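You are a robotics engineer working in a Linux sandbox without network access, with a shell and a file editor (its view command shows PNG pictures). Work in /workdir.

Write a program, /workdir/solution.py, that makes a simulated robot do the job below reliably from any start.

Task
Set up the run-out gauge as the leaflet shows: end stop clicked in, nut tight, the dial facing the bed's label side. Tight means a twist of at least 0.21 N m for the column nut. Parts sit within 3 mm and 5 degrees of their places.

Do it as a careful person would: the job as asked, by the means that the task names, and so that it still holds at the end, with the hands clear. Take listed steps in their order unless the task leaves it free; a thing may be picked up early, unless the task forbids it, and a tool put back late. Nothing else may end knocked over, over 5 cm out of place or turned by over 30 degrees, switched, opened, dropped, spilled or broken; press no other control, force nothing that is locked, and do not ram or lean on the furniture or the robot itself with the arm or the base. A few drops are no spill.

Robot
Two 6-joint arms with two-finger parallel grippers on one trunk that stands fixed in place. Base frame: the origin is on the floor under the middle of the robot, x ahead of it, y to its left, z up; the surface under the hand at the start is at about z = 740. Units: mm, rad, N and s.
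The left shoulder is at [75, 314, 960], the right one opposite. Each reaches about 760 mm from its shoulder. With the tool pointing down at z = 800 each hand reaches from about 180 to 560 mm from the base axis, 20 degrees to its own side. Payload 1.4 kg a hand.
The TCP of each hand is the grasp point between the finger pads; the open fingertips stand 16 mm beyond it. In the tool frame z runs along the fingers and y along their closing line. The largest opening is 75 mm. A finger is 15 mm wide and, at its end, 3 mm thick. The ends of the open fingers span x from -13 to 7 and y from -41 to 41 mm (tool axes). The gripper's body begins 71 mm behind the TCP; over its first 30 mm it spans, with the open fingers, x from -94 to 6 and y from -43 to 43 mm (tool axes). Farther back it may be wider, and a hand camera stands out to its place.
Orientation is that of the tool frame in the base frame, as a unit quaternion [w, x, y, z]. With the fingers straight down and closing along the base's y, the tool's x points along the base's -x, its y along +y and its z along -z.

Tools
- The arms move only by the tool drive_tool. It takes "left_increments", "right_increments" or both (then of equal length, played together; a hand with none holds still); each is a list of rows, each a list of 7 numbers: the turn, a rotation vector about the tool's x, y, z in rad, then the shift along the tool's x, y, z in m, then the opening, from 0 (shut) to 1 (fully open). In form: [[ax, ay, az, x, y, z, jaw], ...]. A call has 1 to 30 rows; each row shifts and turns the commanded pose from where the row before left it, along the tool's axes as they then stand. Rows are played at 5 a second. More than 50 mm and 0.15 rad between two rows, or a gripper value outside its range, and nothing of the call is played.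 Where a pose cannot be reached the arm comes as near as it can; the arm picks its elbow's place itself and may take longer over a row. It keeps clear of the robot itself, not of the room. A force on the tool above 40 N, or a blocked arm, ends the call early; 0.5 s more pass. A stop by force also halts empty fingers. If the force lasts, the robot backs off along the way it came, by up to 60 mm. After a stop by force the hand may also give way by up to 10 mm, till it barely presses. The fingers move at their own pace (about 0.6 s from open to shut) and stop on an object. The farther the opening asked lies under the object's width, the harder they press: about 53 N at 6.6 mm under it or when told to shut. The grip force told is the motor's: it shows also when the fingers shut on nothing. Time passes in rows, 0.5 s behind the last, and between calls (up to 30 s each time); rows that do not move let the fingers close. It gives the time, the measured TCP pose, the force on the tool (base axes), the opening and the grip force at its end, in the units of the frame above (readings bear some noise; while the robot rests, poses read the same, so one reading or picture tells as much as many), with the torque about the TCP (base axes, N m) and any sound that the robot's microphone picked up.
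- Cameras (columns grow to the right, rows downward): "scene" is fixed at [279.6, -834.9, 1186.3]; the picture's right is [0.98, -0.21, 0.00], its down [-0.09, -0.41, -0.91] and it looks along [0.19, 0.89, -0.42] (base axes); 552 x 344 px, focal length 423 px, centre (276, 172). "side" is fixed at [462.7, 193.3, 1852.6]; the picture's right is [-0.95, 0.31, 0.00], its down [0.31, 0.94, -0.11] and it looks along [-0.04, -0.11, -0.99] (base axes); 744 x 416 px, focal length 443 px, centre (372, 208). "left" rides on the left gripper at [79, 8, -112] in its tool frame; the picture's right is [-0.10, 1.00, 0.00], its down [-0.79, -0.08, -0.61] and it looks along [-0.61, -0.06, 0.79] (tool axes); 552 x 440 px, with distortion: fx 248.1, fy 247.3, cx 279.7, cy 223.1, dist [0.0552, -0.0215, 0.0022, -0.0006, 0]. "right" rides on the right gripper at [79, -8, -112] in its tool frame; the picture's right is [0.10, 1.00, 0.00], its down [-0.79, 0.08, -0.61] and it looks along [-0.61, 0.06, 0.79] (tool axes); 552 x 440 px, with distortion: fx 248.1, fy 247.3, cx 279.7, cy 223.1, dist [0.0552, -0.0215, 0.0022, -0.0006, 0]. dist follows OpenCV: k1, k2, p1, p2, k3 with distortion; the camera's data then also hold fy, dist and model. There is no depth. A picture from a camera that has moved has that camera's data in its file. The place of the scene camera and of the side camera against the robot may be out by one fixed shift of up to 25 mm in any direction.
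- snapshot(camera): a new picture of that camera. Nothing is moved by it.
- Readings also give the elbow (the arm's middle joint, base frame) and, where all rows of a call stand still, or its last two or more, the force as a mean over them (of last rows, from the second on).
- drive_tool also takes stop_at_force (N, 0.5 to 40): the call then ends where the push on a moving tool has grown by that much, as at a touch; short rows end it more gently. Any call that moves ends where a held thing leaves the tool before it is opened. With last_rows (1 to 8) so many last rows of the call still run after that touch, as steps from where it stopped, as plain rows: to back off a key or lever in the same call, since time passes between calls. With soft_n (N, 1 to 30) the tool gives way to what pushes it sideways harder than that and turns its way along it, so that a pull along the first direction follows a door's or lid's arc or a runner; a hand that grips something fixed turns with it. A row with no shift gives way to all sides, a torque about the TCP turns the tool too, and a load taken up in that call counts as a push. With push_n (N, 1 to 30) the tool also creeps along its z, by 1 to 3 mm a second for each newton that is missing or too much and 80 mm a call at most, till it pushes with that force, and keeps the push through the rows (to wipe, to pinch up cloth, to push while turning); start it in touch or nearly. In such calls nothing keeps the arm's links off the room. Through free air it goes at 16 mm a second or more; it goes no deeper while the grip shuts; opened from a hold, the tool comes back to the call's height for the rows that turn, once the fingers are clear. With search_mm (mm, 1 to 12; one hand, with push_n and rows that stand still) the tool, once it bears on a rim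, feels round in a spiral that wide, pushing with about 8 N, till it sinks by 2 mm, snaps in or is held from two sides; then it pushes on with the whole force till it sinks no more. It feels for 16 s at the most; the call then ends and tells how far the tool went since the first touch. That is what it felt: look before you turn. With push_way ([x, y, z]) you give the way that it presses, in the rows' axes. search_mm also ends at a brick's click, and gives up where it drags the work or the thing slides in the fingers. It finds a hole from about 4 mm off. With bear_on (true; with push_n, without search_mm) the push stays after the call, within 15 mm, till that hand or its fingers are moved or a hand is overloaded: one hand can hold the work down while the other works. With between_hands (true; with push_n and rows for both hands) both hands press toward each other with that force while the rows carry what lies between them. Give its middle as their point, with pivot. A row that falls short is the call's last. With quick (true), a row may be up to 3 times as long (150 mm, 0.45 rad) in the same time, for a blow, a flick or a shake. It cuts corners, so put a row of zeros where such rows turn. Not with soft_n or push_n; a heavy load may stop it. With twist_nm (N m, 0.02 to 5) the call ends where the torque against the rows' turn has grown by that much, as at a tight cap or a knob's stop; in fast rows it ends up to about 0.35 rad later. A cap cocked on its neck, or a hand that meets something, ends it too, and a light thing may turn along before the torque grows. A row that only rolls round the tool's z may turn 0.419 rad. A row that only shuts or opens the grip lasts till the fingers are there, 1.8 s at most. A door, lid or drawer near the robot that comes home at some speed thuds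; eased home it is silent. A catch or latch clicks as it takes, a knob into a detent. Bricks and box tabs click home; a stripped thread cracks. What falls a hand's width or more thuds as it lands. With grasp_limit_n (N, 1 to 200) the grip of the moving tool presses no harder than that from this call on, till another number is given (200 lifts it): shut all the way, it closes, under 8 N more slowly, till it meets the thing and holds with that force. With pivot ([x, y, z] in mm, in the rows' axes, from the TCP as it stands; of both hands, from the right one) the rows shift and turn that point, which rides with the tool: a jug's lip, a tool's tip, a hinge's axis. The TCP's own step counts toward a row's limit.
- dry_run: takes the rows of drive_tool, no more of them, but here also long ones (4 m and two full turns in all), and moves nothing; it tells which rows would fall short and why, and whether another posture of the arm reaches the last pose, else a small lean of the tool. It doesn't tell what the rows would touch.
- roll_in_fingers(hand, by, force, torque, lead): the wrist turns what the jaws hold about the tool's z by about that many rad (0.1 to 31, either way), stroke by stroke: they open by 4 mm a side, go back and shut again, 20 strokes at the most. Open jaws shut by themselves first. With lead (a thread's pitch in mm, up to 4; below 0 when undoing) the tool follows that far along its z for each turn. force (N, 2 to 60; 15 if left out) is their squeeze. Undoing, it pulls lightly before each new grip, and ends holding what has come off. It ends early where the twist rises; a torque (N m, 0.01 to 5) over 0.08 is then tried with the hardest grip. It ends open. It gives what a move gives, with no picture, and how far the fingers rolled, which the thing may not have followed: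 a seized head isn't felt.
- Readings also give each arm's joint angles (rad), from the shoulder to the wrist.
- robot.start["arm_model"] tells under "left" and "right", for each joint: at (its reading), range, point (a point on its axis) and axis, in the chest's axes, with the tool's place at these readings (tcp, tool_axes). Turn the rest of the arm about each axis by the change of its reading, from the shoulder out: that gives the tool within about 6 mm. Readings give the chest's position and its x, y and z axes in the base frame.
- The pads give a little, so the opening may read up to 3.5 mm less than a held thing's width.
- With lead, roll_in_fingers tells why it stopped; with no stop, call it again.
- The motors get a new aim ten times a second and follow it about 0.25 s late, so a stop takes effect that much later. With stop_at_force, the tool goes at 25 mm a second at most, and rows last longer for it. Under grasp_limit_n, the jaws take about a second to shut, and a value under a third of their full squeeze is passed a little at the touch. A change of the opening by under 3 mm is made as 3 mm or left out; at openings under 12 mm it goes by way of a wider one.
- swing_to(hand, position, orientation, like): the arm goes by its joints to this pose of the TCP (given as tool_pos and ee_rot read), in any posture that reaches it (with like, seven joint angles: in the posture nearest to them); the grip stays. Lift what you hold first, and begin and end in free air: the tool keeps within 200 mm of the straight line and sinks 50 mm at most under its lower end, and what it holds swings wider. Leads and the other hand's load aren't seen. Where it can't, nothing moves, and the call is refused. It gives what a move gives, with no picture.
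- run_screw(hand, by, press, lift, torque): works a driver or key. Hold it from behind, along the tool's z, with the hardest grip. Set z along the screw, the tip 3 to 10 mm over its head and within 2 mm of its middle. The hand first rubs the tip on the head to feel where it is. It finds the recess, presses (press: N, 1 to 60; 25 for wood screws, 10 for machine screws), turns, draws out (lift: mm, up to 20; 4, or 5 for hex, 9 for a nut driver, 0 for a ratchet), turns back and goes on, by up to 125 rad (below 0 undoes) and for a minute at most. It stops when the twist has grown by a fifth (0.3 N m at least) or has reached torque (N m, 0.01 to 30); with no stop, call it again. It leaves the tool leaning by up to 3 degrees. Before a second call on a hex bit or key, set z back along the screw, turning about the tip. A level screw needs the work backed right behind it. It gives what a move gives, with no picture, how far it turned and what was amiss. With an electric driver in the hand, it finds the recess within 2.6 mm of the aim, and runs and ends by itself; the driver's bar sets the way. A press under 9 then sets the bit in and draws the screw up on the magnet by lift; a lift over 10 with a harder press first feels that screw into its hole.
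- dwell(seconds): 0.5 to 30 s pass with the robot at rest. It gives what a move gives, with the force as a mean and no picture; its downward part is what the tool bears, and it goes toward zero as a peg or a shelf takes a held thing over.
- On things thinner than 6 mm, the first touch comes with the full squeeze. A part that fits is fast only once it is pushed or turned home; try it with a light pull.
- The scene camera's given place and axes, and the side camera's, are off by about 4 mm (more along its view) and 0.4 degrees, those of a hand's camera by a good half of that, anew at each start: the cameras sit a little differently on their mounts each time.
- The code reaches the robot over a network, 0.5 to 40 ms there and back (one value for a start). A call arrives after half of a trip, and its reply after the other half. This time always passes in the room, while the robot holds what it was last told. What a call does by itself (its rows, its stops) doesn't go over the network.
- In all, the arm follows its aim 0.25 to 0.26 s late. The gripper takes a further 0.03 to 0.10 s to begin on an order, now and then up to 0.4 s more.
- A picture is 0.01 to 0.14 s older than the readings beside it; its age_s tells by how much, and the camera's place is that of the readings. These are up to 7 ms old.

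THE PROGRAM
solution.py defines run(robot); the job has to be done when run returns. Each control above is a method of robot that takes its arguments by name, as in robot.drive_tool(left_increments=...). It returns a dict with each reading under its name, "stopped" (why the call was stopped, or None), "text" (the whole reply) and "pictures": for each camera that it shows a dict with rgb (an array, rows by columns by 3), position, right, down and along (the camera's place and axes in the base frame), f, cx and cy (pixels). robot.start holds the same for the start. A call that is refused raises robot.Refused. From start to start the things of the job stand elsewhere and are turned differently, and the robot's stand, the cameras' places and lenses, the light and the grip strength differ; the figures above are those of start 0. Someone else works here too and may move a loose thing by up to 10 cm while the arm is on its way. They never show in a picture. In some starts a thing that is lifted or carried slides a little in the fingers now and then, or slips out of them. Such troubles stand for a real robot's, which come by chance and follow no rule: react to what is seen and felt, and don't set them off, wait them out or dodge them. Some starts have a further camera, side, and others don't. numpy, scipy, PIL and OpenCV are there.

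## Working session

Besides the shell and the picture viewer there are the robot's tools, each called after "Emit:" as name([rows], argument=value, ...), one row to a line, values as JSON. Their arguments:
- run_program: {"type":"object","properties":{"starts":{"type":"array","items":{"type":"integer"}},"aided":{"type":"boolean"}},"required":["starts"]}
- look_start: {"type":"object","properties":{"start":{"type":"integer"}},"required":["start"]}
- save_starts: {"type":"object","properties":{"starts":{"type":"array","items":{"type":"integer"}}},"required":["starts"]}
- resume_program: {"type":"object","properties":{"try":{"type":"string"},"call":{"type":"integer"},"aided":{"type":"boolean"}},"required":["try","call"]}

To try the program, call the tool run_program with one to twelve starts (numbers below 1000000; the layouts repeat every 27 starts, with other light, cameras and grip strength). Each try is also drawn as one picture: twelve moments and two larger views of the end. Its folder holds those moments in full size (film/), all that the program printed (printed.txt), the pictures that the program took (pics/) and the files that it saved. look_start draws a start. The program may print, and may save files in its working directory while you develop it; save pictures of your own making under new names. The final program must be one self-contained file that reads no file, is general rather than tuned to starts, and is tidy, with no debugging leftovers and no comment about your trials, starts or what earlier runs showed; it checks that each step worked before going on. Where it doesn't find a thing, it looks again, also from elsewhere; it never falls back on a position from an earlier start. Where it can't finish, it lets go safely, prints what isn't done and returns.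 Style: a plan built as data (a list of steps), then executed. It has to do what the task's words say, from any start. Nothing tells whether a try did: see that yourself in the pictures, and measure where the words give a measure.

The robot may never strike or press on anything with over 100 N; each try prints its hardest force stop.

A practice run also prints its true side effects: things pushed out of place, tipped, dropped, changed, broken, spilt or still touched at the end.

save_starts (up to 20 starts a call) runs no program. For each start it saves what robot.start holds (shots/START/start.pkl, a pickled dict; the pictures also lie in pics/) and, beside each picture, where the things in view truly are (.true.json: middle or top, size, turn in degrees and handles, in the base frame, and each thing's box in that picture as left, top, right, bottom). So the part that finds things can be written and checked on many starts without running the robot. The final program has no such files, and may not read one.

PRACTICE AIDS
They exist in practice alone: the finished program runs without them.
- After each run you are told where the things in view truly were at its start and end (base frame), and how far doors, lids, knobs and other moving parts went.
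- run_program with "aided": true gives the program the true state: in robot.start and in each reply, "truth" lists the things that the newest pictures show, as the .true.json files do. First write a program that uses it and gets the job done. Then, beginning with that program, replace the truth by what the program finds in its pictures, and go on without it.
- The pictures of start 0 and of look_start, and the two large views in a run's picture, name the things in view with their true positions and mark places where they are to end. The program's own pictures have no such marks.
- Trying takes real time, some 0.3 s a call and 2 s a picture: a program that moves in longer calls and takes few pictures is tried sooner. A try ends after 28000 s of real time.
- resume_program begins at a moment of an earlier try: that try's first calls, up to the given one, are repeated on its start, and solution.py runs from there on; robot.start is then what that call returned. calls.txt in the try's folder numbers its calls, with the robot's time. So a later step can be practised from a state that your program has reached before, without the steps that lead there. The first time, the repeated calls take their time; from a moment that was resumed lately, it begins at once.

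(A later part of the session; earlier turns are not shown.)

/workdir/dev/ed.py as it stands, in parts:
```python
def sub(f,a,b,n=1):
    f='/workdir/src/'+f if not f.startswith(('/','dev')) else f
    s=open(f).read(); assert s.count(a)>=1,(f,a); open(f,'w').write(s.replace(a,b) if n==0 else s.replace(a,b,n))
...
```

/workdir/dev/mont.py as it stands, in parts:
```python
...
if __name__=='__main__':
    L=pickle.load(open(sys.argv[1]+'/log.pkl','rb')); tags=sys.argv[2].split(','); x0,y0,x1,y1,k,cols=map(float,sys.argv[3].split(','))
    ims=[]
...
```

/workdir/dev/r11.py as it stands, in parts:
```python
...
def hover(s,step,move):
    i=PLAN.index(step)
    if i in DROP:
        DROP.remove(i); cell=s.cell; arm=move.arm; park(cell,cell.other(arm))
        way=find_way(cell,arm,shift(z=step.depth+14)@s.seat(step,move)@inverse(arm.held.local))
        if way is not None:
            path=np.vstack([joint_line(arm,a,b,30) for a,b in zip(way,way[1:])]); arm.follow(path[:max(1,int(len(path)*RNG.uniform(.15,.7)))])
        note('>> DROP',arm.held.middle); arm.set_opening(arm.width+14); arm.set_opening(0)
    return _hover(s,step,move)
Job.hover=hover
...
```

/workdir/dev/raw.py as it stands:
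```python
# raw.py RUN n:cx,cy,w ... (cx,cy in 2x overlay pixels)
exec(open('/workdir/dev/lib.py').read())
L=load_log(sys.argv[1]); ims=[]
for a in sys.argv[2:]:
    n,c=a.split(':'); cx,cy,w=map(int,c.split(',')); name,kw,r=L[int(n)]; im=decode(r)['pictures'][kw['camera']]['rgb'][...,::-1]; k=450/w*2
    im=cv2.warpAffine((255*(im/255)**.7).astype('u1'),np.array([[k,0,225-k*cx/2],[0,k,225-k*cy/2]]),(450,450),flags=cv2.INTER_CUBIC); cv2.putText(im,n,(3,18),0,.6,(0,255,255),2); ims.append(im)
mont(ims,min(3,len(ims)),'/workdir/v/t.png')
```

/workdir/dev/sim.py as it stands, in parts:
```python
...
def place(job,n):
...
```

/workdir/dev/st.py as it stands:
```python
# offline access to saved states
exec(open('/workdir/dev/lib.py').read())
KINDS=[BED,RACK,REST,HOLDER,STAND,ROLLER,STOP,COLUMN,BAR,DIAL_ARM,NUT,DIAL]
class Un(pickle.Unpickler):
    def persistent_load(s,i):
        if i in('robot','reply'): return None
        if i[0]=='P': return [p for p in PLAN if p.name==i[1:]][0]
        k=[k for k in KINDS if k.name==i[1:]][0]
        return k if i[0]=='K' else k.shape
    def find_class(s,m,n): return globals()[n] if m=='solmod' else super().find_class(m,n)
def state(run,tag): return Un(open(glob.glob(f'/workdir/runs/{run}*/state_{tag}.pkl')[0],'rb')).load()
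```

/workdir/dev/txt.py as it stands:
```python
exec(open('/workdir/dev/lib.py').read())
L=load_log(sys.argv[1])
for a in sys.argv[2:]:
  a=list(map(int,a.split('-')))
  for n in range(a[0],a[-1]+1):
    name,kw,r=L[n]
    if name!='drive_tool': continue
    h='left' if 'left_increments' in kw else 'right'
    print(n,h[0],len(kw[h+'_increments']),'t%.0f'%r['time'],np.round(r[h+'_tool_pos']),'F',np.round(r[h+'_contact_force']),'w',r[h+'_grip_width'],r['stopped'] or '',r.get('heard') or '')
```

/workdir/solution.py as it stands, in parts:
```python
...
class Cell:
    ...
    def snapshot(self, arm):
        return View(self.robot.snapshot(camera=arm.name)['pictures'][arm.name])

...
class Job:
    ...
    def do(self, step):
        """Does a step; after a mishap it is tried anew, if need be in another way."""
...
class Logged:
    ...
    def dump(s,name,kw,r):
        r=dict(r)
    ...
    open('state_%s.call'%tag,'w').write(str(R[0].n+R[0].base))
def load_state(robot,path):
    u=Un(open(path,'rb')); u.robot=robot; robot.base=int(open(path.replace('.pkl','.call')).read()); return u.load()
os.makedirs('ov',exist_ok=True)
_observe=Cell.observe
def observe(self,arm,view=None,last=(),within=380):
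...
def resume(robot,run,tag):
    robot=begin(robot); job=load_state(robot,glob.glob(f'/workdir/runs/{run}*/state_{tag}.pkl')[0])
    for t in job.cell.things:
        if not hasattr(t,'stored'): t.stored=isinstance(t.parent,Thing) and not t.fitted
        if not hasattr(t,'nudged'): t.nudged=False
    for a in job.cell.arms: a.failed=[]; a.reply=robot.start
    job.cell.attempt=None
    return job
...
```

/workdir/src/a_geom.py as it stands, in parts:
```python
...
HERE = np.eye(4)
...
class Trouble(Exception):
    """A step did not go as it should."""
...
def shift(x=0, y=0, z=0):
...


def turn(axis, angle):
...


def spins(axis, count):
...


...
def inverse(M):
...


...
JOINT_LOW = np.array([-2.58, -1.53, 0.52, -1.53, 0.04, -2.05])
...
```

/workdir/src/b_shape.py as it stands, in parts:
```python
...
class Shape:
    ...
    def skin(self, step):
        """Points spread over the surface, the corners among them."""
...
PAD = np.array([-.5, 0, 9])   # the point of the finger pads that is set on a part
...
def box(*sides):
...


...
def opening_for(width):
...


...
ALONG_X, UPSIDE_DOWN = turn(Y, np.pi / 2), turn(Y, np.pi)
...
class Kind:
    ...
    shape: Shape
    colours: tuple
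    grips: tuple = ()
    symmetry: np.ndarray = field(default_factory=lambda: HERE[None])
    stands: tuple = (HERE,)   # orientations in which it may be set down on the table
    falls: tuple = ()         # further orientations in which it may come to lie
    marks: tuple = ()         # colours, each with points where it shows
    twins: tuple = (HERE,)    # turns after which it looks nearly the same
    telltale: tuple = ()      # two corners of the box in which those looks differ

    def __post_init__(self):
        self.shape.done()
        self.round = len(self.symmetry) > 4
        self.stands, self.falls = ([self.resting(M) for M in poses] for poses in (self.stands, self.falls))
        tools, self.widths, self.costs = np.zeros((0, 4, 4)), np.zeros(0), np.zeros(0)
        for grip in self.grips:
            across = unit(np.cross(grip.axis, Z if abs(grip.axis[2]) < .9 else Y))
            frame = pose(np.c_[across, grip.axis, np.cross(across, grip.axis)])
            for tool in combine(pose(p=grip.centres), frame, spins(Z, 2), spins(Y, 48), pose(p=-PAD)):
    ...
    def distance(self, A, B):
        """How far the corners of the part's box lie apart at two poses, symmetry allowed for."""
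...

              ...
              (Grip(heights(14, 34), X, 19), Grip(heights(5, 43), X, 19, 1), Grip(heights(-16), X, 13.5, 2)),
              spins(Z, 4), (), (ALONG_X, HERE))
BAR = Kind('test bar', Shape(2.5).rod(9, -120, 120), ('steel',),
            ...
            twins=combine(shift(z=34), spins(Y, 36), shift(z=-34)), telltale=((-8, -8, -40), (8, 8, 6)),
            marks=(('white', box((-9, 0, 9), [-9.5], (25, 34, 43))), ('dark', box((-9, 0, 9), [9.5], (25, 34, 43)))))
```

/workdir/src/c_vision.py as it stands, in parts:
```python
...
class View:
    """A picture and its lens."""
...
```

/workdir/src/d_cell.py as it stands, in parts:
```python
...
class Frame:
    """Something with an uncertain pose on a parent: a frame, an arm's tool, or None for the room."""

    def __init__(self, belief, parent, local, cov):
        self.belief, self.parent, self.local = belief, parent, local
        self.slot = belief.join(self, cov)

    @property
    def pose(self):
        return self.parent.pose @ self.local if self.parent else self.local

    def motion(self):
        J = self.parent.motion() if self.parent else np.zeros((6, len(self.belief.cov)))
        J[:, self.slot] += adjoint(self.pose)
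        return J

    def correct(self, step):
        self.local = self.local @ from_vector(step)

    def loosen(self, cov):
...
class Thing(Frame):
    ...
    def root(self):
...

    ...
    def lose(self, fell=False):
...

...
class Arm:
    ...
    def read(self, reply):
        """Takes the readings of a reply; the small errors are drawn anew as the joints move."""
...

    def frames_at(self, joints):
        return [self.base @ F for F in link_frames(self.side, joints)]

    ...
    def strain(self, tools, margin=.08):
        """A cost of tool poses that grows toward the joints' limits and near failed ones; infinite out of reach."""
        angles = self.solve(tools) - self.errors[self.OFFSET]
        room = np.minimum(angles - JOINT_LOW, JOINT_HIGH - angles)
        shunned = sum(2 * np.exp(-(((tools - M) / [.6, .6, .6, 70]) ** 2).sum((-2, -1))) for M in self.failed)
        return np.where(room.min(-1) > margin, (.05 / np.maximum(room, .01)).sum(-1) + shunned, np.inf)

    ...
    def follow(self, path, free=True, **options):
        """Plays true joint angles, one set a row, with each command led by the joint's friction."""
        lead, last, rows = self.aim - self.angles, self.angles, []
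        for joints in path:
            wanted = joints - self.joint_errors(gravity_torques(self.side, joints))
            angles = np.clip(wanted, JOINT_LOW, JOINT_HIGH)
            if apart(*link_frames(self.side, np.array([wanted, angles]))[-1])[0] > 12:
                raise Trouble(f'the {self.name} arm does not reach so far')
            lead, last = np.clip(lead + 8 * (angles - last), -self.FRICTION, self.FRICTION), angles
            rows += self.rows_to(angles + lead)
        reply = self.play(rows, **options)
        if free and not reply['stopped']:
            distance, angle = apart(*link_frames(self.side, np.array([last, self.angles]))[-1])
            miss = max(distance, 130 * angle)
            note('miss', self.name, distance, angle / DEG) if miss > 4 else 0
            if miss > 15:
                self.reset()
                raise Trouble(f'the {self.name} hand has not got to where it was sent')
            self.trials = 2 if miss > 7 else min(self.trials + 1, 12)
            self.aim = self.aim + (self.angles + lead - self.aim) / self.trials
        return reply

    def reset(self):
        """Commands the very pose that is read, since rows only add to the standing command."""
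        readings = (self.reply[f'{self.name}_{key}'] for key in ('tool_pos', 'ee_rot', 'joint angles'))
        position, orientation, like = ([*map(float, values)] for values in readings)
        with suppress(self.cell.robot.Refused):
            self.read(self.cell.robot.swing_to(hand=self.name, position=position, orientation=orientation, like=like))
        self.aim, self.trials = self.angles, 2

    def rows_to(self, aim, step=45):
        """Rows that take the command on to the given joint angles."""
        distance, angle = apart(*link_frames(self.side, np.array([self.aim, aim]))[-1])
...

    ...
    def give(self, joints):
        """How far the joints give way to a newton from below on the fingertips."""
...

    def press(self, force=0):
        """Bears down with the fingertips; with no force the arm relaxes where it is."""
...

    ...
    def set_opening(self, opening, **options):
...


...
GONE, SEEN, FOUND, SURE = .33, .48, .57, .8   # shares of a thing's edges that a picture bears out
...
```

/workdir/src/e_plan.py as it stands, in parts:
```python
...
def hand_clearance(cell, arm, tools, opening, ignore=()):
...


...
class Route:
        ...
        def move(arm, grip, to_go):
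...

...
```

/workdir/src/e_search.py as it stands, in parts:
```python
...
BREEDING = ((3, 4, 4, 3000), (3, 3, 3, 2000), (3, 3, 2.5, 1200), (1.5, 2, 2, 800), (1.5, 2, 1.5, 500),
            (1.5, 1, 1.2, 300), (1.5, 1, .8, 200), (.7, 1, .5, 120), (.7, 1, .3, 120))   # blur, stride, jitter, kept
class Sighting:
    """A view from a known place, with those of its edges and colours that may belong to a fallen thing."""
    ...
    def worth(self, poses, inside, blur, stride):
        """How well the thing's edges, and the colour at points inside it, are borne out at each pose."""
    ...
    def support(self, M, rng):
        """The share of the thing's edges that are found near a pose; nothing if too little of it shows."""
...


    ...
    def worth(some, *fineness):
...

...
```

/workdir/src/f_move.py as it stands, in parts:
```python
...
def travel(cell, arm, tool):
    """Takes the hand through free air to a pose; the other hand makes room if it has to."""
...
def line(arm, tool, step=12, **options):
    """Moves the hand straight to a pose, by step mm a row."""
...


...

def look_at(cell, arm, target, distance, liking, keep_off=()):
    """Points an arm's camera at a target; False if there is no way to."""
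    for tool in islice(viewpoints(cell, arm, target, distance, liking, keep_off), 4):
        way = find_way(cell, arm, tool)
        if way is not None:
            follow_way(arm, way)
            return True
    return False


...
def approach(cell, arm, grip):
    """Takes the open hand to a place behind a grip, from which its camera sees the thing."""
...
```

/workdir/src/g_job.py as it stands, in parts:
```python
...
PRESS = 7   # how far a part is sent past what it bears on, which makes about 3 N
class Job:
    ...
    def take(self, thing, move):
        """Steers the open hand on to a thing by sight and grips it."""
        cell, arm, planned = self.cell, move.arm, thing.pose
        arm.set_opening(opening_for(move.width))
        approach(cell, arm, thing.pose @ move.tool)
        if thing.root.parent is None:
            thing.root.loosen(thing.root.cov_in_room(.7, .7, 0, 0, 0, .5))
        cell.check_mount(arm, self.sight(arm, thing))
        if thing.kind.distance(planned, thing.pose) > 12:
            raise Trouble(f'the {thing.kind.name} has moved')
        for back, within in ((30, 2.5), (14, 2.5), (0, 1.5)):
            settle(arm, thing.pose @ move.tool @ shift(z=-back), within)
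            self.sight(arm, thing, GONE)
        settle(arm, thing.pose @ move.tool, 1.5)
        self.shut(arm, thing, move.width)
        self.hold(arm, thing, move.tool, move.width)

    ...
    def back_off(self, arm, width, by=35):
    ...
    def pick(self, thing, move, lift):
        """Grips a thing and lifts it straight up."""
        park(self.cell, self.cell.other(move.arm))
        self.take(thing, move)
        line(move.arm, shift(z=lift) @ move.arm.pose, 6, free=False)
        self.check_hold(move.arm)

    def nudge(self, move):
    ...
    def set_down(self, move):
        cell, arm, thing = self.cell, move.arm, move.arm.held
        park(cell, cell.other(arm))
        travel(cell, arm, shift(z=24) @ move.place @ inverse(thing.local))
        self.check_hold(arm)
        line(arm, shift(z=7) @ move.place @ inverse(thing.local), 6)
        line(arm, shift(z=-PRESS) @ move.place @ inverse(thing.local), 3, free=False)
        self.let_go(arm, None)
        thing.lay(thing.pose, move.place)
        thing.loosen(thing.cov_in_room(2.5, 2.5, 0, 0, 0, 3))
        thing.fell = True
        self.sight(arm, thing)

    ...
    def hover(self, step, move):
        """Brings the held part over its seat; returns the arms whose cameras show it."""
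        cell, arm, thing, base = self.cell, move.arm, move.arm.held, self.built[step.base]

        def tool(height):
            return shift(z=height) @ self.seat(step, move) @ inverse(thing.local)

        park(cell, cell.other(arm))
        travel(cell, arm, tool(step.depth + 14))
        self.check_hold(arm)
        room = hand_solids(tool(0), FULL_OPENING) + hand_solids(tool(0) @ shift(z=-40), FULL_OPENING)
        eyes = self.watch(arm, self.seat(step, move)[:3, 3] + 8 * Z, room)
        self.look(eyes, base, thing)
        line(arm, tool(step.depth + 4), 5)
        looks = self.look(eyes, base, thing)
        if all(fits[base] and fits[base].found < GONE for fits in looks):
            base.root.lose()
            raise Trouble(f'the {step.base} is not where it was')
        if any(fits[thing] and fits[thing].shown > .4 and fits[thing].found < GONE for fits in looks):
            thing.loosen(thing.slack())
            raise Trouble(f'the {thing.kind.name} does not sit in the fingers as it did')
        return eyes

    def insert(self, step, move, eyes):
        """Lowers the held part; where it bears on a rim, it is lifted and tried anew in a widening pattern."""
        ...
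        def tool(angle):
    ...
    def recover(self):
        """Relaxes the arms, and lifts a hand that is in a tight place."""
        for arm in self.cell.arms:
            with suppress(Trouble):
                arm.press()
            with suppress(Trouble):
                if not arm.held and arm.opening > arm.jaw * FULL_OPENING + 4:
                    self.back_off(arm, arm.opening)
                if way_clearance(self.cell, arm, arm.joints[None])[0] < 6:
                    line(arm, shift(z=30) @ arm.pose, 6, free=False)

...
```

View /workdir/v/t.png

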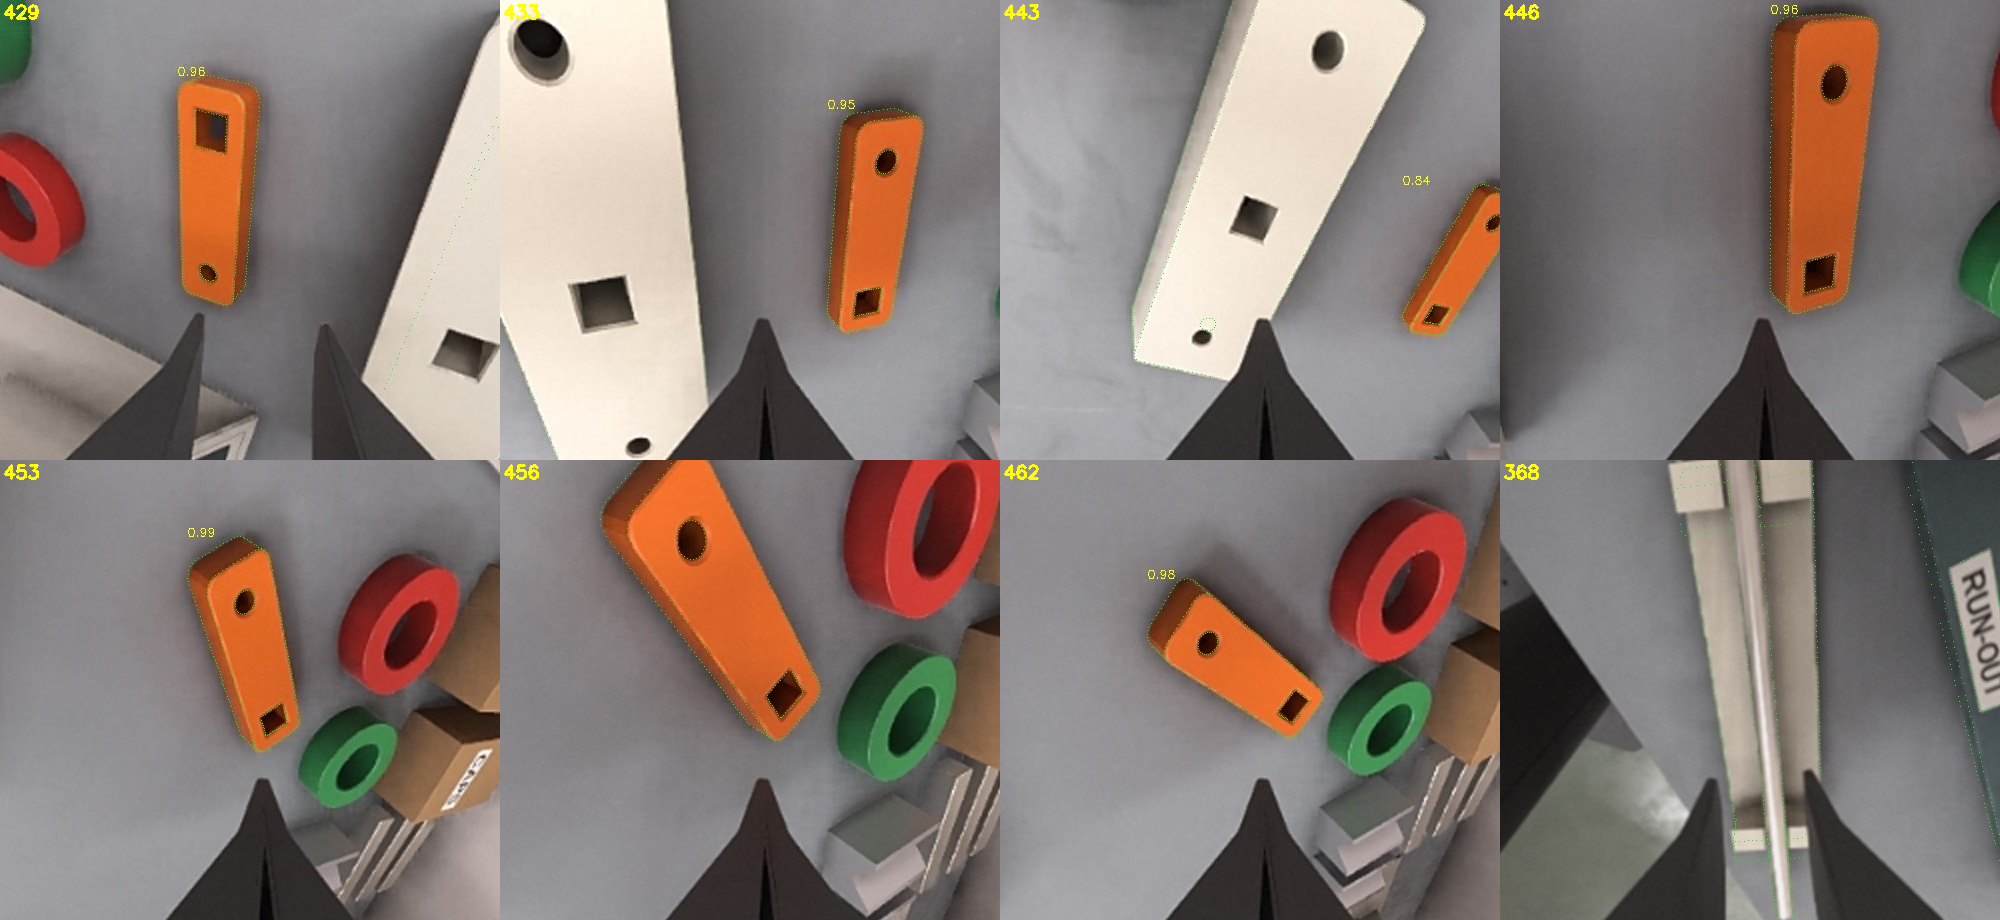

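```bash
cd /workdir && cat dev/all.sh dev/sim.py
cp -r src /tmp/src_ctx7
```

```text
#!/bin/bash
cd /workdir; export OMP_NUM_THREADS=1
python dev/sim.py $(seq 0 2 26) > /tmp/a.txt 2>&1 & python dev/sim.py $(seq 1 2 26) > /tmp/b.txt 2>&1; wait; sort -n /tmp/a.txt /tmp/b.txt
exec(open('/workdir/dev/lib.py').read())
import traceback
VERB='-v' in sys.argv
def note(*a):
    if VERB: print(*a)
class Sim:
    class Refused(Exception): pass
    def __init__(s,n):
        s.start=Fake(n).start; s.n=0; s.t=0; s.side={'left':-1,'right':1}; s.r={k:v for k,v in s.start.items() if k!='pictures'}; s.block={'left':0,'right':0}
        s.foot={h:shift(*s.start['arm_model'][h]['point'][0][:2])@pose(p=s.start['chest position']) for h in s.side}
        s.cmd={h:link_frames(s.side[h],np.delete(s.start[h+'_joint angles'],2))[-1] for h in s.side}; s.q={h:np.delete(s.start[h+'_joint angles'],2) for h in s.side}
    def drive_tool(s,**kw):
        s.n+=1; r=s.r=dict(s.r); r['stopped']=None; r['text']=''
        for h in s.side:
            for row in kw.get(h+'_increments',()):
                assert np.linalg.norm(row[3:6])<=.05 and np.linalg.norm(row[:3])<=.15,row
                s.cmd[h]=s.cmd[h]@from_vector(np.r_[np.array(row[3:6])*1000,row[:3]]); q=solve_joints(s.side[h],s.cmd[h]); s.t+=.2
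                assert apart(link_frames(s.side[h],q)[-1],s.cmd[h])[0]<1 and (q>JOINT_LOW-.05).all() and (q<JOINT_HIGH+.05).all(),q
                s.q[h]=q+np.clip(s.q[h]-q,-Arm.FRICTION,Arm.FRICTION)
                if row[6]*75>s.block[h]: s.block[h]=0
                r[h+'_grip_width']=max(row[6]*75,s.block[h])
            r[h+'_joint angles']=np.insert(s.q[h],2,0); r[h+'_tool_pos']=(s.foot[h]@link_frames(s.side[h],s.q[h])[-1])[:3,3]
        s.t+=.5; r['heard']='snap'
        for h in s.side: r[h+'_torque']=[0,0,.5]; r[h+'_contact_force']=[0,0,0]
        s.last=r; return r
def off(thing,base,goal): return to_vector(inverse(base.pose@goal)@thing.pose)/[1,1,1,DEG,DEG,DEG]
def words(r): return ''
good=Fit(HERE,0,0,.9,.9,0,0,0)
Cell.snapshot=lambda s,arm:None
Cell.check_mount=Cell.tell_from_twins=lambda *a:None
Cell.observe=lambda s,arm,view=None,last=(),within=0:{t:good for t in s.things}
Cell.scan=lambda s,arm:None

_t=Job.shut
def t(s,arm,thing,width): s.cell.robot.block[arm.name]=width; _t(s,arm,thing,width)
Job.shut=t
_c=Job.confirm
def c(s,step,thing,eyes): thing.local=step.goal; _c(s,step,thing,eyes)
Job.confirm=c; TRIES=6 if '-t' in sys.argv else 1
def truth_of(*a): return ''
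ACTS=[]
def _log(name):
    f=getattr(Job,name)
    def g(s,*a):
        m=[x for x in a if isinstance(x,Move)][0]; th=m.arm.held or s.cell.other(m.arm).held or m.thing or a[0]
        T=th.pose@m.tool if name=='pick' else s.seat(*a)@inverse(th.local) if name=='hover' else None
        ACTS.append({'pick':' '+th.kind.name.split()[-1][:4]+'%d:'%m.width,'hover':'>'}.get(name,'['+name+(' '+th.kind.name if m.thing else '')+']')+m.arm.name[0].upper()+('%.0f'%(np.arccos(-T[2,2])/DEG) if T is not None else '')); return f(s,*a)
    setattr(Job,name,g)
for _n in ('pick','hover','nudge','set_down','hand_over'): _log(_n)
def layout(n):
    T={}
    for m in (n%27,n%27+27):
        if m<40:
            for t in truth(m):
                if t['name'] in NAMES and not any(u['name']==t['name'] and np.linalg.norm(np.subtract(u['centre'],t['centre']))<30 for u in T.values()): T[len(T)]=t
        break
    return list(T.values())
def place(job,n):
    T=truth(n)
    for th in job.cell.things:
        if th.parent: continue
        c=[t for t in T if NAMES.get(t['name']) is th.kind]
        if not c:
            kids={RACK:'steel roller',HOLDER:'square column',REST:'test bar'}.get(th.kind); c=[t for t in T if t['name']==kids]
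            if not c or (th.kind is RACK and len(c)<4): raise KeyError(th.kind.name)
            c=[{**c[0],'centre':np.mean([t['centre'] for t in c],0)}]
        else: T.remove(c[0])
        M=shift(*c[0]['centre'][:2])@turn(Z,c[0]['yaw']*DEG)
        th.put(None,M@shift(y=-12)@DIAL.stands[1]@(turn(Z,np.pi) if n%27 in(19,22) else HERE) if th.kind is DIAL else M@th.kind.stands[0],0); th.lost=False
if __name__=='__main__':
  for n in [int(a) for a in sys.argv[1:] if a[0]!='-']:
    t0=time.time(); job=Job(Sim(n)); bad=[]
    try: place(job,n)
    except KeyError as e: print(n,'no truth for',e); continue
    try:
        ACTS.clear()
        for step in PLAN: bad=step.name; job.do(step)
        bad='ok'
    except Trouble as e: bad=f'{bad}: {e} '+str([f'{f.name}' for f in traceback.extract_tb(e.__traceback__)][2:])
    print(n,bad,'%.0fs'%(time.time()-t0),''.join(ACTS)[0 if VERB else ''.join(ACTS).find(' stop'):],flush=True)
```

```bash
cd /workdir && awk '$1>=72 && $1<=98' runs/031_start76/notes.txt | cut -c1-250; python dev/txt.py 031_start76 72-80;  awk '$1>=92 && $1<=104' runs/031_start96/notes.txt | cut -c1-150; python dev/txt.py 031_start96 91-98; grep -h wider runs/02[78]*/notes.txt runs/031*/notes.txt | awk '{printf "%s%s %s>%s s%s; ",$3,$4,$(NF-2),$(NF-1),$NF}'
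```

```text
  72    see r bed 0.83/0.61 d0.6 stand 0.83/0.86 d0.6
  72 confirm 0.13 0.20 [0.8 0.8] [-0.1 0.1 -0.1 0.1 0.2 -0.0]
  72 == state 2 call 72 real 123s
  72 ## step 2 fit the second stand
  72 pick roller stand left cost 3.07 tilt 37 w 27.00 at [503.5 372.7 760.9]
  75 TROUBLE fit the second stand the left arm was stopped on its way: stopped in row 7 (left hand): the held thing left the tool; the commanded pose is now the measured one
  77 pick roller stand left cost 4.75 tilt 37 w 27.00 at [503.5 372.7 760.9]
  80    see l stand 0.85/1.00 d0.8
  82    see l stand 0.87/1.00 d0.4
  84    see l stand 0.82/1.00 d0.4
  86    see l stand 0.77/1.00 d0.4
  89    see l stand 0.82/0.98 d1.1
  89 held, off plan [-0.1 0.1 0.1 -0.3 0.1 -0.2] opening 26.60
  89 carry set down 5.12
  89 >> set_down
  90 miss left 8.37 1.03
  91    see l stand 0.74/0.98 d0.5
  97    see l stand 0.79/1.00 d1.6
  97 pick roller stand right cost 1.39 tilt 8 w 27.00 at [355.3 -181.3 760.7]
73 r 26 t106 [ 224. -400.  982.] F [-0.  1. -1.] w 24.0  
74 l 2 t107 [493.  45. 812.] F [ 2. -2. -1.] w 56.1  
75 l 23 t109 [529. 157. 848.] F [-1.  0. -1.] w 42.7 stopped in row 7 (left hand): the held thing left the tool; the commanded pose is now the measured one 
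76 l 2 t110 [529. 158. 848.] F [-0.  0. -0.] w 42.7  
77 r 2 t111 [ 223. -399.  980.] F [-0. -0.  1.] w 24.0  
78 l 2 t112 [529. 158. 848.] F [-0.  0.  0.] w 42.7  
79 l 13 t115 [466. 348. 821.] F [ 0. -0. -0.] w 42.7  
  92 miss right 4.32 0.58
  94 TROUBLE fit the second stand the left arm was stopped on its way: stopped in row 5 (left hand): the held thing left the tool; the commanded pose 
  96 pick roller stand left cost 4.29 tilt 38 w 27.00 at [674.2 253.8 760.7]
  99    see l stand 0.85/1.00 d1.5
 101 miss left 4.06 0.45
 102 miss left 4.05 0.60
 103    see l stand 0.80/1.00 d1.4
92 r 20 t148 [ 274. -377.  990.] F [ 1. -0.  1.] w 56.6  
93 l 2 t150 [447. 126. 816.] F [ 0. -1.  0.] w 56.0  
94 l 23 t152 [490. 145. 831.] F [1. 0. 0.] w 42.8 stopped in row 5 (left hand): the held thing left the tool; the commanded pose is now the measured one 
95 l 2 t153 [490. 146. 830.] F [0. 0. 0.] w 42.8  
96 r 2 t154 [ 278. -376.  989.] F [-1.  0.  0.] w 56.6  
97 l 2 t154 [490. 146. 830.] F [ 1. -0.  0.] w 42.8  
98 l 19 t159 [647. 313. 830.] F [0. 1. 0.] w 42.8  
roller0.59 0.59>0.73 s1.34; column0.54 0.54>0.67 s1.99; dial0.34 0.34>0.85 s2.79; roller0.60 0.60>0.85 s0.75; column0.70 0.70>0.82 s0.79; columnnut 0.37>0.66 s0.84; dial0.54 0.54>0.72 s2.00; column0.59 0.59>0.75 s0.37; testbar 0.52>0.94 s1.35; testbar 0.66>0.90 s2.19; testbar 0.64>0.85 s1.08; dial0.35 0.35>0.72 s1.28; column0.59 0.59>0.76 s0.55; endstop 0.37>0.91 s0.96; column0.56 0.56>0.70 s0.53; dial0.59 0.59>0.78 s1.03; dial0.49 0.49>0.69 s1.58; dial0.64 0.64>0.76 s1.52; columnnut 0.66>0.80 s0.63; roller0.42 0.42>0.64 s1.41; roller0.62 0.62>0.77 s1.07; testbar 0.63>0.86 s0.62; dial0.62 0.62>0.77 s1.24; testbar 0.76>0.86 s0.52; dialarm 0.33>0.96 s2.64; holder0.00 0.00>1.00 s2.04; 
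```

```bash
cd /workdir && cat dev/ed.py && cat > /tmp/e1.py <<'E'
import sys; sys.path.insert(0,'/workdir/dev')
from ed import *
B,D,P,F,G='b_shape','d_cell','e_plan','f_move','g_job'
# load
sub(B,"""    telltale: tuple = ()      # two corners of the box in which those looks differ
""","""    telltale: tuple = ()      # two corners of the box in which those looks differ
    weight: float = .5
""")
sub(B,"spins(Z, 4), (), (ALONG_X, HERE))","spins(Z, 4), (), (ALONG_X, HERE), weight=1.5)")
sub(B,"""('dark', box((-9, 0, 9), [9.5], (25, 34, 43)))))""","""('dark', box((-9, 0, 9), [9.5], (25, 34, 43)))),
            weight=1)""")
sub(D,'''        """Plays true joint angles, one set a row, with each command led by the joint's friction."""
        lead, last, rows = self.aim - self.angles, self.angles, []''','''        """Plays true joint angles, one set a row, with each command led by the joint's friction and load."""
        lead, last, rows = self.aim - self.angles - self.load * self.give(self.angles), self.angles, []''')
sub(D,"rows += self.rows_to(angles + lead)","rows += self.rows_to(angles + lead + self.load * self.give(angles))")
sub(D,"self.aim = self.aim + (self.angles + lead - self.aim) / self.trials","self.aim = self.aim + (self.angles - last) / self.trials")
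sub(D,"""        with suppress(self.cell.robot.Refused):
            self.read(self.cell.robot.swing_to(hand=self.name, position=position, orientation=orientation, like=like))
        self.aim, self.trials = self.angles, 2
""","""        self.aim, self.trials = self.angles, 2
        with suppress(self.cell.robot.Refused):
            self.read(self.cell.robot.swing_to(hand=self.name, position=position, orientation=orientation, like=like))
""")
sub(D,"""    def frames_at(self, joints):""","""    @property
    def load(self):
        return self.held.kind.weight if self.held else 0

    def frames_at(self, joints):""")
sub(D,"""        shunned = sum(2 * np.exp(-(((tools - M) / [.6, .6, .6, 70]) ** 2).sum((-2, -1))) for M in self.failed)
        return np.where(room.min(-1) > margin, (.05 / np.maximum(room, .01)).sum(-1) + shunned, np.inf)""",
"""        stretched = (.22 / np.maximum(angles[..., 2] - JOINT_LOW[2], .01)) ** 2
        shunned = sum(2 * np.exp(-(((tools - M) / [.6, .6, .6, 70]) ** 2).sum((-2, -1))) for M in self.failed)
        return np.where(room.min(-1) > margin, (.05 / np.maximum(room, .01)).sum(-1) + stretched + shunned, np.inf)""")
sub(G,"""            with suppress(Trouble):
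                arm.press()
""","""            with suppress(Trouble):
                arm.press(-arm.load)
""")
sub(G,"""        self.take(thing, move)
        self.back_off(giver, giver.width, 70)""","""        self.take(thing, move)
        giver.press()
        move.arm.press(-move.arm.load)
        self.back_off(giver, giver.width, 70)""")
# opening changes
sub(F,'''def look_at(''','''def open_to(cell, arm, opening):
    """Changes the opening of an empty hand, once it is clear of what stands between or beside the fingers."""
    for up, back in ((0, 25), (25, 0), (20, 20)):
        room = [hand_clearance(cell, arm, arm.pose[None], round(width)) for width in np.linspace(arm.opening, opening, 5)]
        if np.min(room) < 5 and np.isfinite(arm.strain(tool := shift(z=up) @ arm.pose @ shift(z=-back), .02)):
            line(arm, tool, 8)
    arm.set_opening(opening)


def look_at(''')
sub(G,"""        arm.set_opening(opening_for(move.width))
        approach(cell, arm, thing.pose @ move.tool)""","""        open_to(cell, arm, opening_for(move.width))
        approach(cell, arm, thing.pose @ move.tool)""")
sub(G,"""        arm.set_opening(0)
        travel(cell, arm, shift(z=30)""","""        open_to(cell, arm, 0)
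        travel(cell, arm, shift(z=30)""")
sub(G,"""        arm.set_opening(0)
        travel(cell, arm, shift(z=35)""","""        open_to(cell, arm, 0)
        travel(cell, arm, shift(z=35)""")
sub(G,"""        arm.set_opening(opening_for(move.width))
        approach(cell, arm, tool(low))""","""        open_to(cell, arm, opening_for(move.width))
        approach(cell, arm, tool(low))""")
# set down
sub(G,"""        line(arm, shift(z=7) @ move.place @ inverse(thing.local), 6)
        line(arm, shift(z=-PRESS) @ move.place @ inverse(thing.local), 3, free=False)
""","""        for height, step in ((7, 6), (-PRESS, 3)):
            line(arm, shift(z=height) @ move.place @ inverse(thing.local), step, free=False)
            if thing.pose[2, 3] - move.place[2, 3] > height + 10:
                break
""")
# base check
sub(G,"""        if all(fits[base] and fits[base].found < GONE for fits in looks):
            base.root.lose()
            raise Trouble(f'the {step.base} is not where it was')""","""        found = [result.found for fits in looks for t, result in fits.items() if result and t.root is base.root]
        if max(found, default=1) < SEEN:
            base.root.lose()
            raise Trouble('the bed is not where it was')""")
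E
python /tmp/e1.py
```

```text
def sub(f,a,b,n=1):
    f='/workdir/src/'+f if not f.startswith(('/','dev')) else f
    s=open(f).read(); assert s.count(a)>=1,(f,a); open(f,'w').write(s.replace(a,b) if n==0 else s.replace(a,b,n))
def cut(f,a,b,new):
    f='/workdir/src/'+f; s=open(f).read(); i=s.index(a); j=s.index(b,i) if b else len(s); open(f,'w').write(s[:i]+new+s[j:])Traceback (most recent call last):
  File "/tmp/e1.py", line 5, in <module>
    sub(B,"""    telltale: tuple = ()      # two corners of the box in which those looks differ
    ~~~^^^^^^^^^^^^^^^^^^^^^^^^^^^^^^^^^^^^^^^^^^^^^^^^^^^^^^^^^^^^^^^^^^^^^^^^^^^^^^^^^^^^^^^^
    ""","""    telltale: tuple = ()      # two corners of the box in which those looks differ
    ^^^^^^^^^^^^^^^^^^^^^^^^^^^^^^^^^^^^^^^^^^^^^^^^^^^^^^^^^^^^^^^^^^^^^^^^^^^^^^^^^^^^^^^^^
        weight: float = .5
        ^^^^^^^^^^^^^^^^^^
    """)
    ^^^^
  File "/workdir/dev/ed.py", line 3, in sub
    s=open(f).read(); assert s.count(a)>=1,(f,a); open(f,'w').write(s.replace(a,b) if n==0 else s.replace(a,b,n))
      ~~~~^^^
FileNotFoundError: [Errno 2] No such file or directory: '/workdir/src/b_shape'
```

```bash
cd /workdir && cat >> dev/ed.py <<'E'
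A,B,C,D,P,S,F,G=[n+'.py' for n in('a_geom','b_shape','c_vision','d_cell','e_plan','e_search','f_move','g_job')]
E
sed -i "/^B,D,P,F,G=/d" /tmp/e1.py && python /tmp/e1.py; cat dev/t20.py
```

```text
exec(open('/workdir/dev/st.py').read())
L=load_log('027_start35')
def nut(d,z0,b,top=13.8,hole=8.4): return Shape().rod(d,z0,top).rod(b,.7,z0+1).mark(hole,hole,top,hole/2).done()
job=state('027_start35',12); cell=job.cell; arm=cell.arms[1]; th=[t for t in cell.things if t.kind is NUT][0]
th.shape=nut(27.8,3.7,20); F=[]
for n in range(346,367):
    name,kw,r=L[n]
    if name=='drive_tool':
        for a in cell.arms: a.read(r)
        if arm.opening<30 and not arm.held:
            T=inverse(th.pose)@arm.pose; job.hold(arm,th,T,28)
    else:
        a=cell.arms[kw['camera']=='right']; v=View(decode(r)['pictures'][kw['camera']])
        if n==358: arm.held.loosen(arm.cov_of_held(1,.1,1,.3,3,.3))
        f=cell.observe(a,v,[th])[th]; print(n,a.name,'%.2f %.2f'%(f.found,f.shown), to_vector(T@th.local)/[1,1,1,DEG,DEG,DEG] if arm.held else '')
        F.append((v,f.pose,cell.blockers(a.camera.pose,a,th)))
rng=np.random.default_rng(0)
def score(s): return [np.mean([ (lambda f:f.trust.mean())(fit(v,s,M,spread(1,1,1,2,2,2),B,rng)) for _ in range(3)]) for v,M,B in F]
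for z0 in (2.8,3.2,3.6,4,4.4,4.8): s=score(nut(27.8,z0,20)); print('z0',z0,np.array(s),np.mean(s))
for b in (15,16,17,18,19,20,21,22): s=score(nut(27.8,4,b)); print('b',b,np.array(s),np.mean(s))
for h in (7,7.5,8,8.5,9): s=score(nut(27.8,4,18,hole=h)); print('h',h,np.array(s),np.mean(s))
```

```bash
cd /workdir && cat > dev/replay.py <<'E'
# replays a run's own solution.py on its log:  ns,job=replay(run,state); ns['go'](job,first,last)
import os,glob,pickle,cv2,tempfile
class End(Exception): pass
def replay(run,tag=None,src=None):
    d=glob.glob(f'/workdir/runs/{run}*')[0]; L=[]; f=open(d+'/log.pkl','rb')
    while True:
        try: L.append(pickle.load(f))
        except Exception: break
    def decode(r):
        r=dict(r)
        if r.get('pictures'): r['pictures']={c:{**p,'rgb':cv2.imdecode(p['rgb'],1)} for c,p in r['pictures'].items()}
        return r
    os.makedirs('/tmp/rp/'+os.path.basename(d),exist_ok=True); os.chdir('/tmp/rp/'+os.path.basename(d))
    ns={'__name__':'sol'}; import sys,types; sys.modules['sol']=types.ModuleType('sol'); exec(compile(open(src or d+'/solution.py').read(),'sol','exec'),ns)
    class Robot:
        class Refused(Exception): pass
        start=decode(L[0][2]); n=0
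        def __getattr__(s,name):
            def call(**kw):
                s.n+=1
                if s.n>=len(L): raise End
                assert L[s.n][0]==name and set(kw)==set(L[s.n][1]) and kw.get('camera')==L[s.n][1].get('camera'),(s.n,name)
                return decode(L[s.n][2])
            return call
    r=Robot(); ns['Logged'].dump=lambda *a:None; lg=ns['begin'](r)
    if tag is None: return ns,ns['Job'](lg)
    job=ns['load_state'](lg,f'{d}/state_{tag}.pkl'); r.n=lg.n=lg.base; lg.base=0
    return ns,job
E
cat > dev/v5.py <<'E'
import sys; sys.path.insert(0,'/workdir/dev')
from replay import *
out=[]
for run in sys.argv[2:]:
  for k in (1,3,5,7,9,10,11,12,14):
    try: ns,job=replay(run,k)
    except FileNotFoundError: continue
    Cell=ns['Cell']; _s=Cell.snapshot; pic=[0]
    def snap(s,arm): pic[0]=s.robot.snapshot(camera=arm.name)['pictures'][arm.name]; return ns['View'](pic[0])
    Cell.snapshot=snap; Cell.observe=ns['_observe']; _c=ns['Job'].check_hold
    def ch(s,arm):
        _c(s,arm); import io; b=io.BytesIO(); ns['Pk'](b).dump(s); out.append((run,s.cell.robot.n,arm.name,pic[0],b.getvalue()))
    ns['Job'].check_hold=ch
    def stop(*a): raise End
    ns['Job'].watch=stop
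    try: job.do(ns['PLAN'][k])
    except (End,AssertionError) as e: print(run,k,len(out),e,flush=True)
pickle.dump(out,open(f'/tmp/held{sys.argv[1]}.pkl','wb'))
E
export OMP_NUM_THREADS=1; (python dev/v5.py a 028_start45 028_start44 028_start28 > /tmp/a.txt 2>&1 &  python dev/v5.py b 031_start86 031_start77 031_start75 > /tmp/b.txt 2>&1; wait); tail -n 3 /tmp/a.txt /tmp/b.txt
```

```text
==> /tmp/a.txt <==
028_start28 11 52 
028_start28 12 54 
028_start28 14 58 

==> /tmp/b.txt <==
031_start75 11 52 (533, 'swing_to')
031_start75 12 54 
031_start75 14 56 
```

```bash
cd /workdir && export OMP_NUM_THREADS=1 && sed -e "s/for k in (1,3,5,7,9,10,11,12,14)/for k in (2,)/" -e "s/    def stop(\*a): raise End/    ns['DROP'].add(2); ns['RNG']=ns['np'].random.default_rng(87)\n    def stop(*a): raise End/" -e "s/except (End,AssertionError)/except Exception/" dev/v5.py > /tmp/v5b.py && python /tmp/v5b.py c 031_start87 | tail -1
cat >> src/e_search.py <<'E'


def likeliest_slide(cell, arm, sighting):
    """The pose, on the tool, to which a held thing has most likely slid between the fingers."""
    thing, rng = arm.held, cell.rng
    inside = .85 * rng.permutation(thing.shape.skin(6))[:16] + .15 * thing.shape.centre
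    slides = rng.normal(0, (9, 12, .4), (8000, 3))
    for blur, stride, jitter, most in BREEDING:
        slides = np.r_[slides, rng.normal(np.repeat(slides[:most // 8], 12, 0), [jitter, jitter, jitter / thing.shape.radius])]
        x, z, angle = slides.T
        poses = pose(p=PAD) @ shift(x, 0, z) @ turn(Y, angle) @ pose(p=-PAD) @ thing.local
        order = np.argsort(-sighting.worth(arm.pose @ poses, inside, blur, stride) / (1 + (x * x + z * z) / 4000 + angle ** 2 / 5))
        slides = slides[order[:most // 8]]
    return poses[order[0]]
E
cat > dev/v6.py <<'E'
exec(open('/workdir/dev/st.py').read())
import io
def note(*a): pass
rng=np.random.default_rng(1)
for f in sys.argv[1]:
  for run,n,h,pic,blob in pickle.load(open(f'/tmp/held{f}.pkl','rb')):
    job=Un(io.BytesIO(blob)).load(); cell=job.cell; arm=cell.arms[h=='right']; th=arm.held; view=View(pic); true=th.local
    s=Sighting(cell,arm,view,th); f0=s.support(th.pose,rng)
    if f!='c': th.local=pose(p=PAD)@shift(rng.normal(0,6),0,rng.uniform(-3,18))@turn(Y,rng.normal(0,.25))@pose(p=-PAD)@true
    t0=time.time(); M=likeliest_slide(cell,arm,s); d=th.kind.distance(M,true); sup=s.support(arm.pose@M,rng)
    if d>4 or sup<.6 or f0<.6: print(run[-2:],n,th.kind.name,'true %.2f moved %.0f -> err %.1f sup %.2f'%(f0,th.kind.distance(th.local,true),d,sup),'%.1fs'%(time.time()-t0))
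E
python dev/v6.py cab
```

```text
031_start87 2 7 the left hand has not got to where it was sent
87 88 roller stand true 0.43 moved 0 -> err 21.7 sup 0.87 0.2s
87 90 roller stand true 0.36 moved 0 -> err 29.9 sup 0.83 0.2s
87 98 roller stand true 0.36 moved 0 -> err 45.7 sup 0.50 0.2s
87 107 roller stand true 0.30 moved 0 -> err 29.4 sup 0.87 0.2s
87 113 roller stand true 0.30 moved 0 -> err 47.2 sup 0.54 0.2s
87 119 roller stand true 0.28 moved 0 -> err 29.1 sup 0.86 0.2s
45 40 roller stand true 0.82 moved 14 -> err 7.1 sup 0.57 0.2s
45 95 roller true 0.84 moved 14 -> err 4.1 sup 0.82 0.3s
45 166 roller true 0.76 moved 9 -> err 6.7 sup 0.75 0.2s
45 297 column true 0.71 moved 24 -> err 17.3 sup 0.57 0.2s
45 324 test bar true 0.00 moved 33 -> err 25.3 sup 0.80 0.4s
45 326 test bar true 0.00 moved 50 -> err 29.9 sup 0.00 0.2s
45 433 column nut true 0.81 moved 17 -> err 4.2 sup 0.78 0.2s
45 638 dial true 0.00 moved 25 -> err 10.8 sup 0.00 0.4s
45 640 dial true 0.00 moved 39 -> err 6.7 sup 0.00 0.2s
44 157 roller true 0.81 moved 15 -> err 22.5 sup 0.47 0.2s
44 262 column true 0.54 moved 24 -> err 1.1 sup 0.54 0.2s
44 292 test bar true 0.00 moved 37 -> err 15.5 sup 0.00 0.2s
44 294 test bar true 0.00 moved 42 -> err 96.6 sup 0.00 0.2s
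44 386 column nut true 0.76 moved 25 -> err 12.1 sup 0.69 0.2s
44 566 dial true 0.00 moved 25 -> err 2.9 sup 0.00 0.2s
44 569 dial true 0.00 moved 13 -> err 0.9 sup 0.00 0.2s
28 93 roller true 0.83 moved 18 -> err 4.9 sup 0.82 0.2s
28 95 roller true 0.78 moved 14 -> err 4.8 sup 0.45 0.2s
28 211 end stop true 0.97 moved 24 -> err 5.0 sup 0.96 0.2s
28 289 test bar true 0.00 moved 54 -> err 28.8 sup 0.00 0.2s
28 291 test bar true 0.00 moved 7 -> err 102.8 sup 0.00 0.2s
28 613 dial true 0.00 moved 25 -> err 8.0 sup 0.00 0.2s
28 615 dial true 0.71 moved 22 -> err 19.7 sup 0.00 0.2s
86 93 roller true 0.83 moved 14 -> err 9.3 sup 0.46 0.2s
86 339 test bar true 0.00 moved 16 -> err 28.1 sup 0.00 0.2s
86 342 test bar true 0.00 moved 42 -> err 17.3 sup 0.00 0.2s
86 429 column nut true 0.84 moved 13 -> err 4.2 sup 0.80 0.2s
86 619 dial true 0.00 moved 22 -> err 2.0 sup 0.00 0.2s
86 621 dial true 0.00 moved 10 -> err 0.6 sup 0.00 0.2s
86 635 dial true 0.83 moved 8 -> err 37.9 sup 0.55 0.2s
77 347 column true 0.66 moved 7 -> err 7.7 sup 0.47 0.2s
77 349 column true 0.68 moved 31 -> err 8.7 sup 0.61 0.2s
77 378 test bar true 0.00 moved 23 -> err 45.7 sup 0.00 0.2s
77 400 test bar true 0.00 moved 26 -> err 17.2 sup 0.00 0.2s
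77 403 test bar true 0.00 moved 28 -> err 54.9 sup 0.00 0.2s
77 666 dial true 0.00 moved 20 -> err 40.4 sup 0.00 0.2s
77 668 dial true 0.00 moved 23 -> err 47.6 sup 0.00 0.2s
77 681 dial true 0.00 moved 19 -> err 5.4 sup 0.00 0.2s
77 684 dial true 0.57 moved 6 -> err 2.4 sup 0.67 0.2s
75 289 end stop true 0.79 moved 20 -> err 10.5 sup 0.82 0.2s
75 291 end stop true 0.88 moved 22 -> err 6.6 sup 0.80 0.2s
75 339 column true 0.65 moved 18 -> err 8.6 sup 0.77 0.2s
75 401 test bar true 0.00 moved 15 -> err 26.8 sup 0.00 0.2s
75 403 test bar true 0.00 moved 25 -> err 14.4 sup 0.00 0.2s
75 605 column nut true 0.70 moved 18 -> err 5.3 sup 0.82 0.2s
75 829 dial true 0.00 moved 11 -> err 4.3 sup 0.00 0.2s
```

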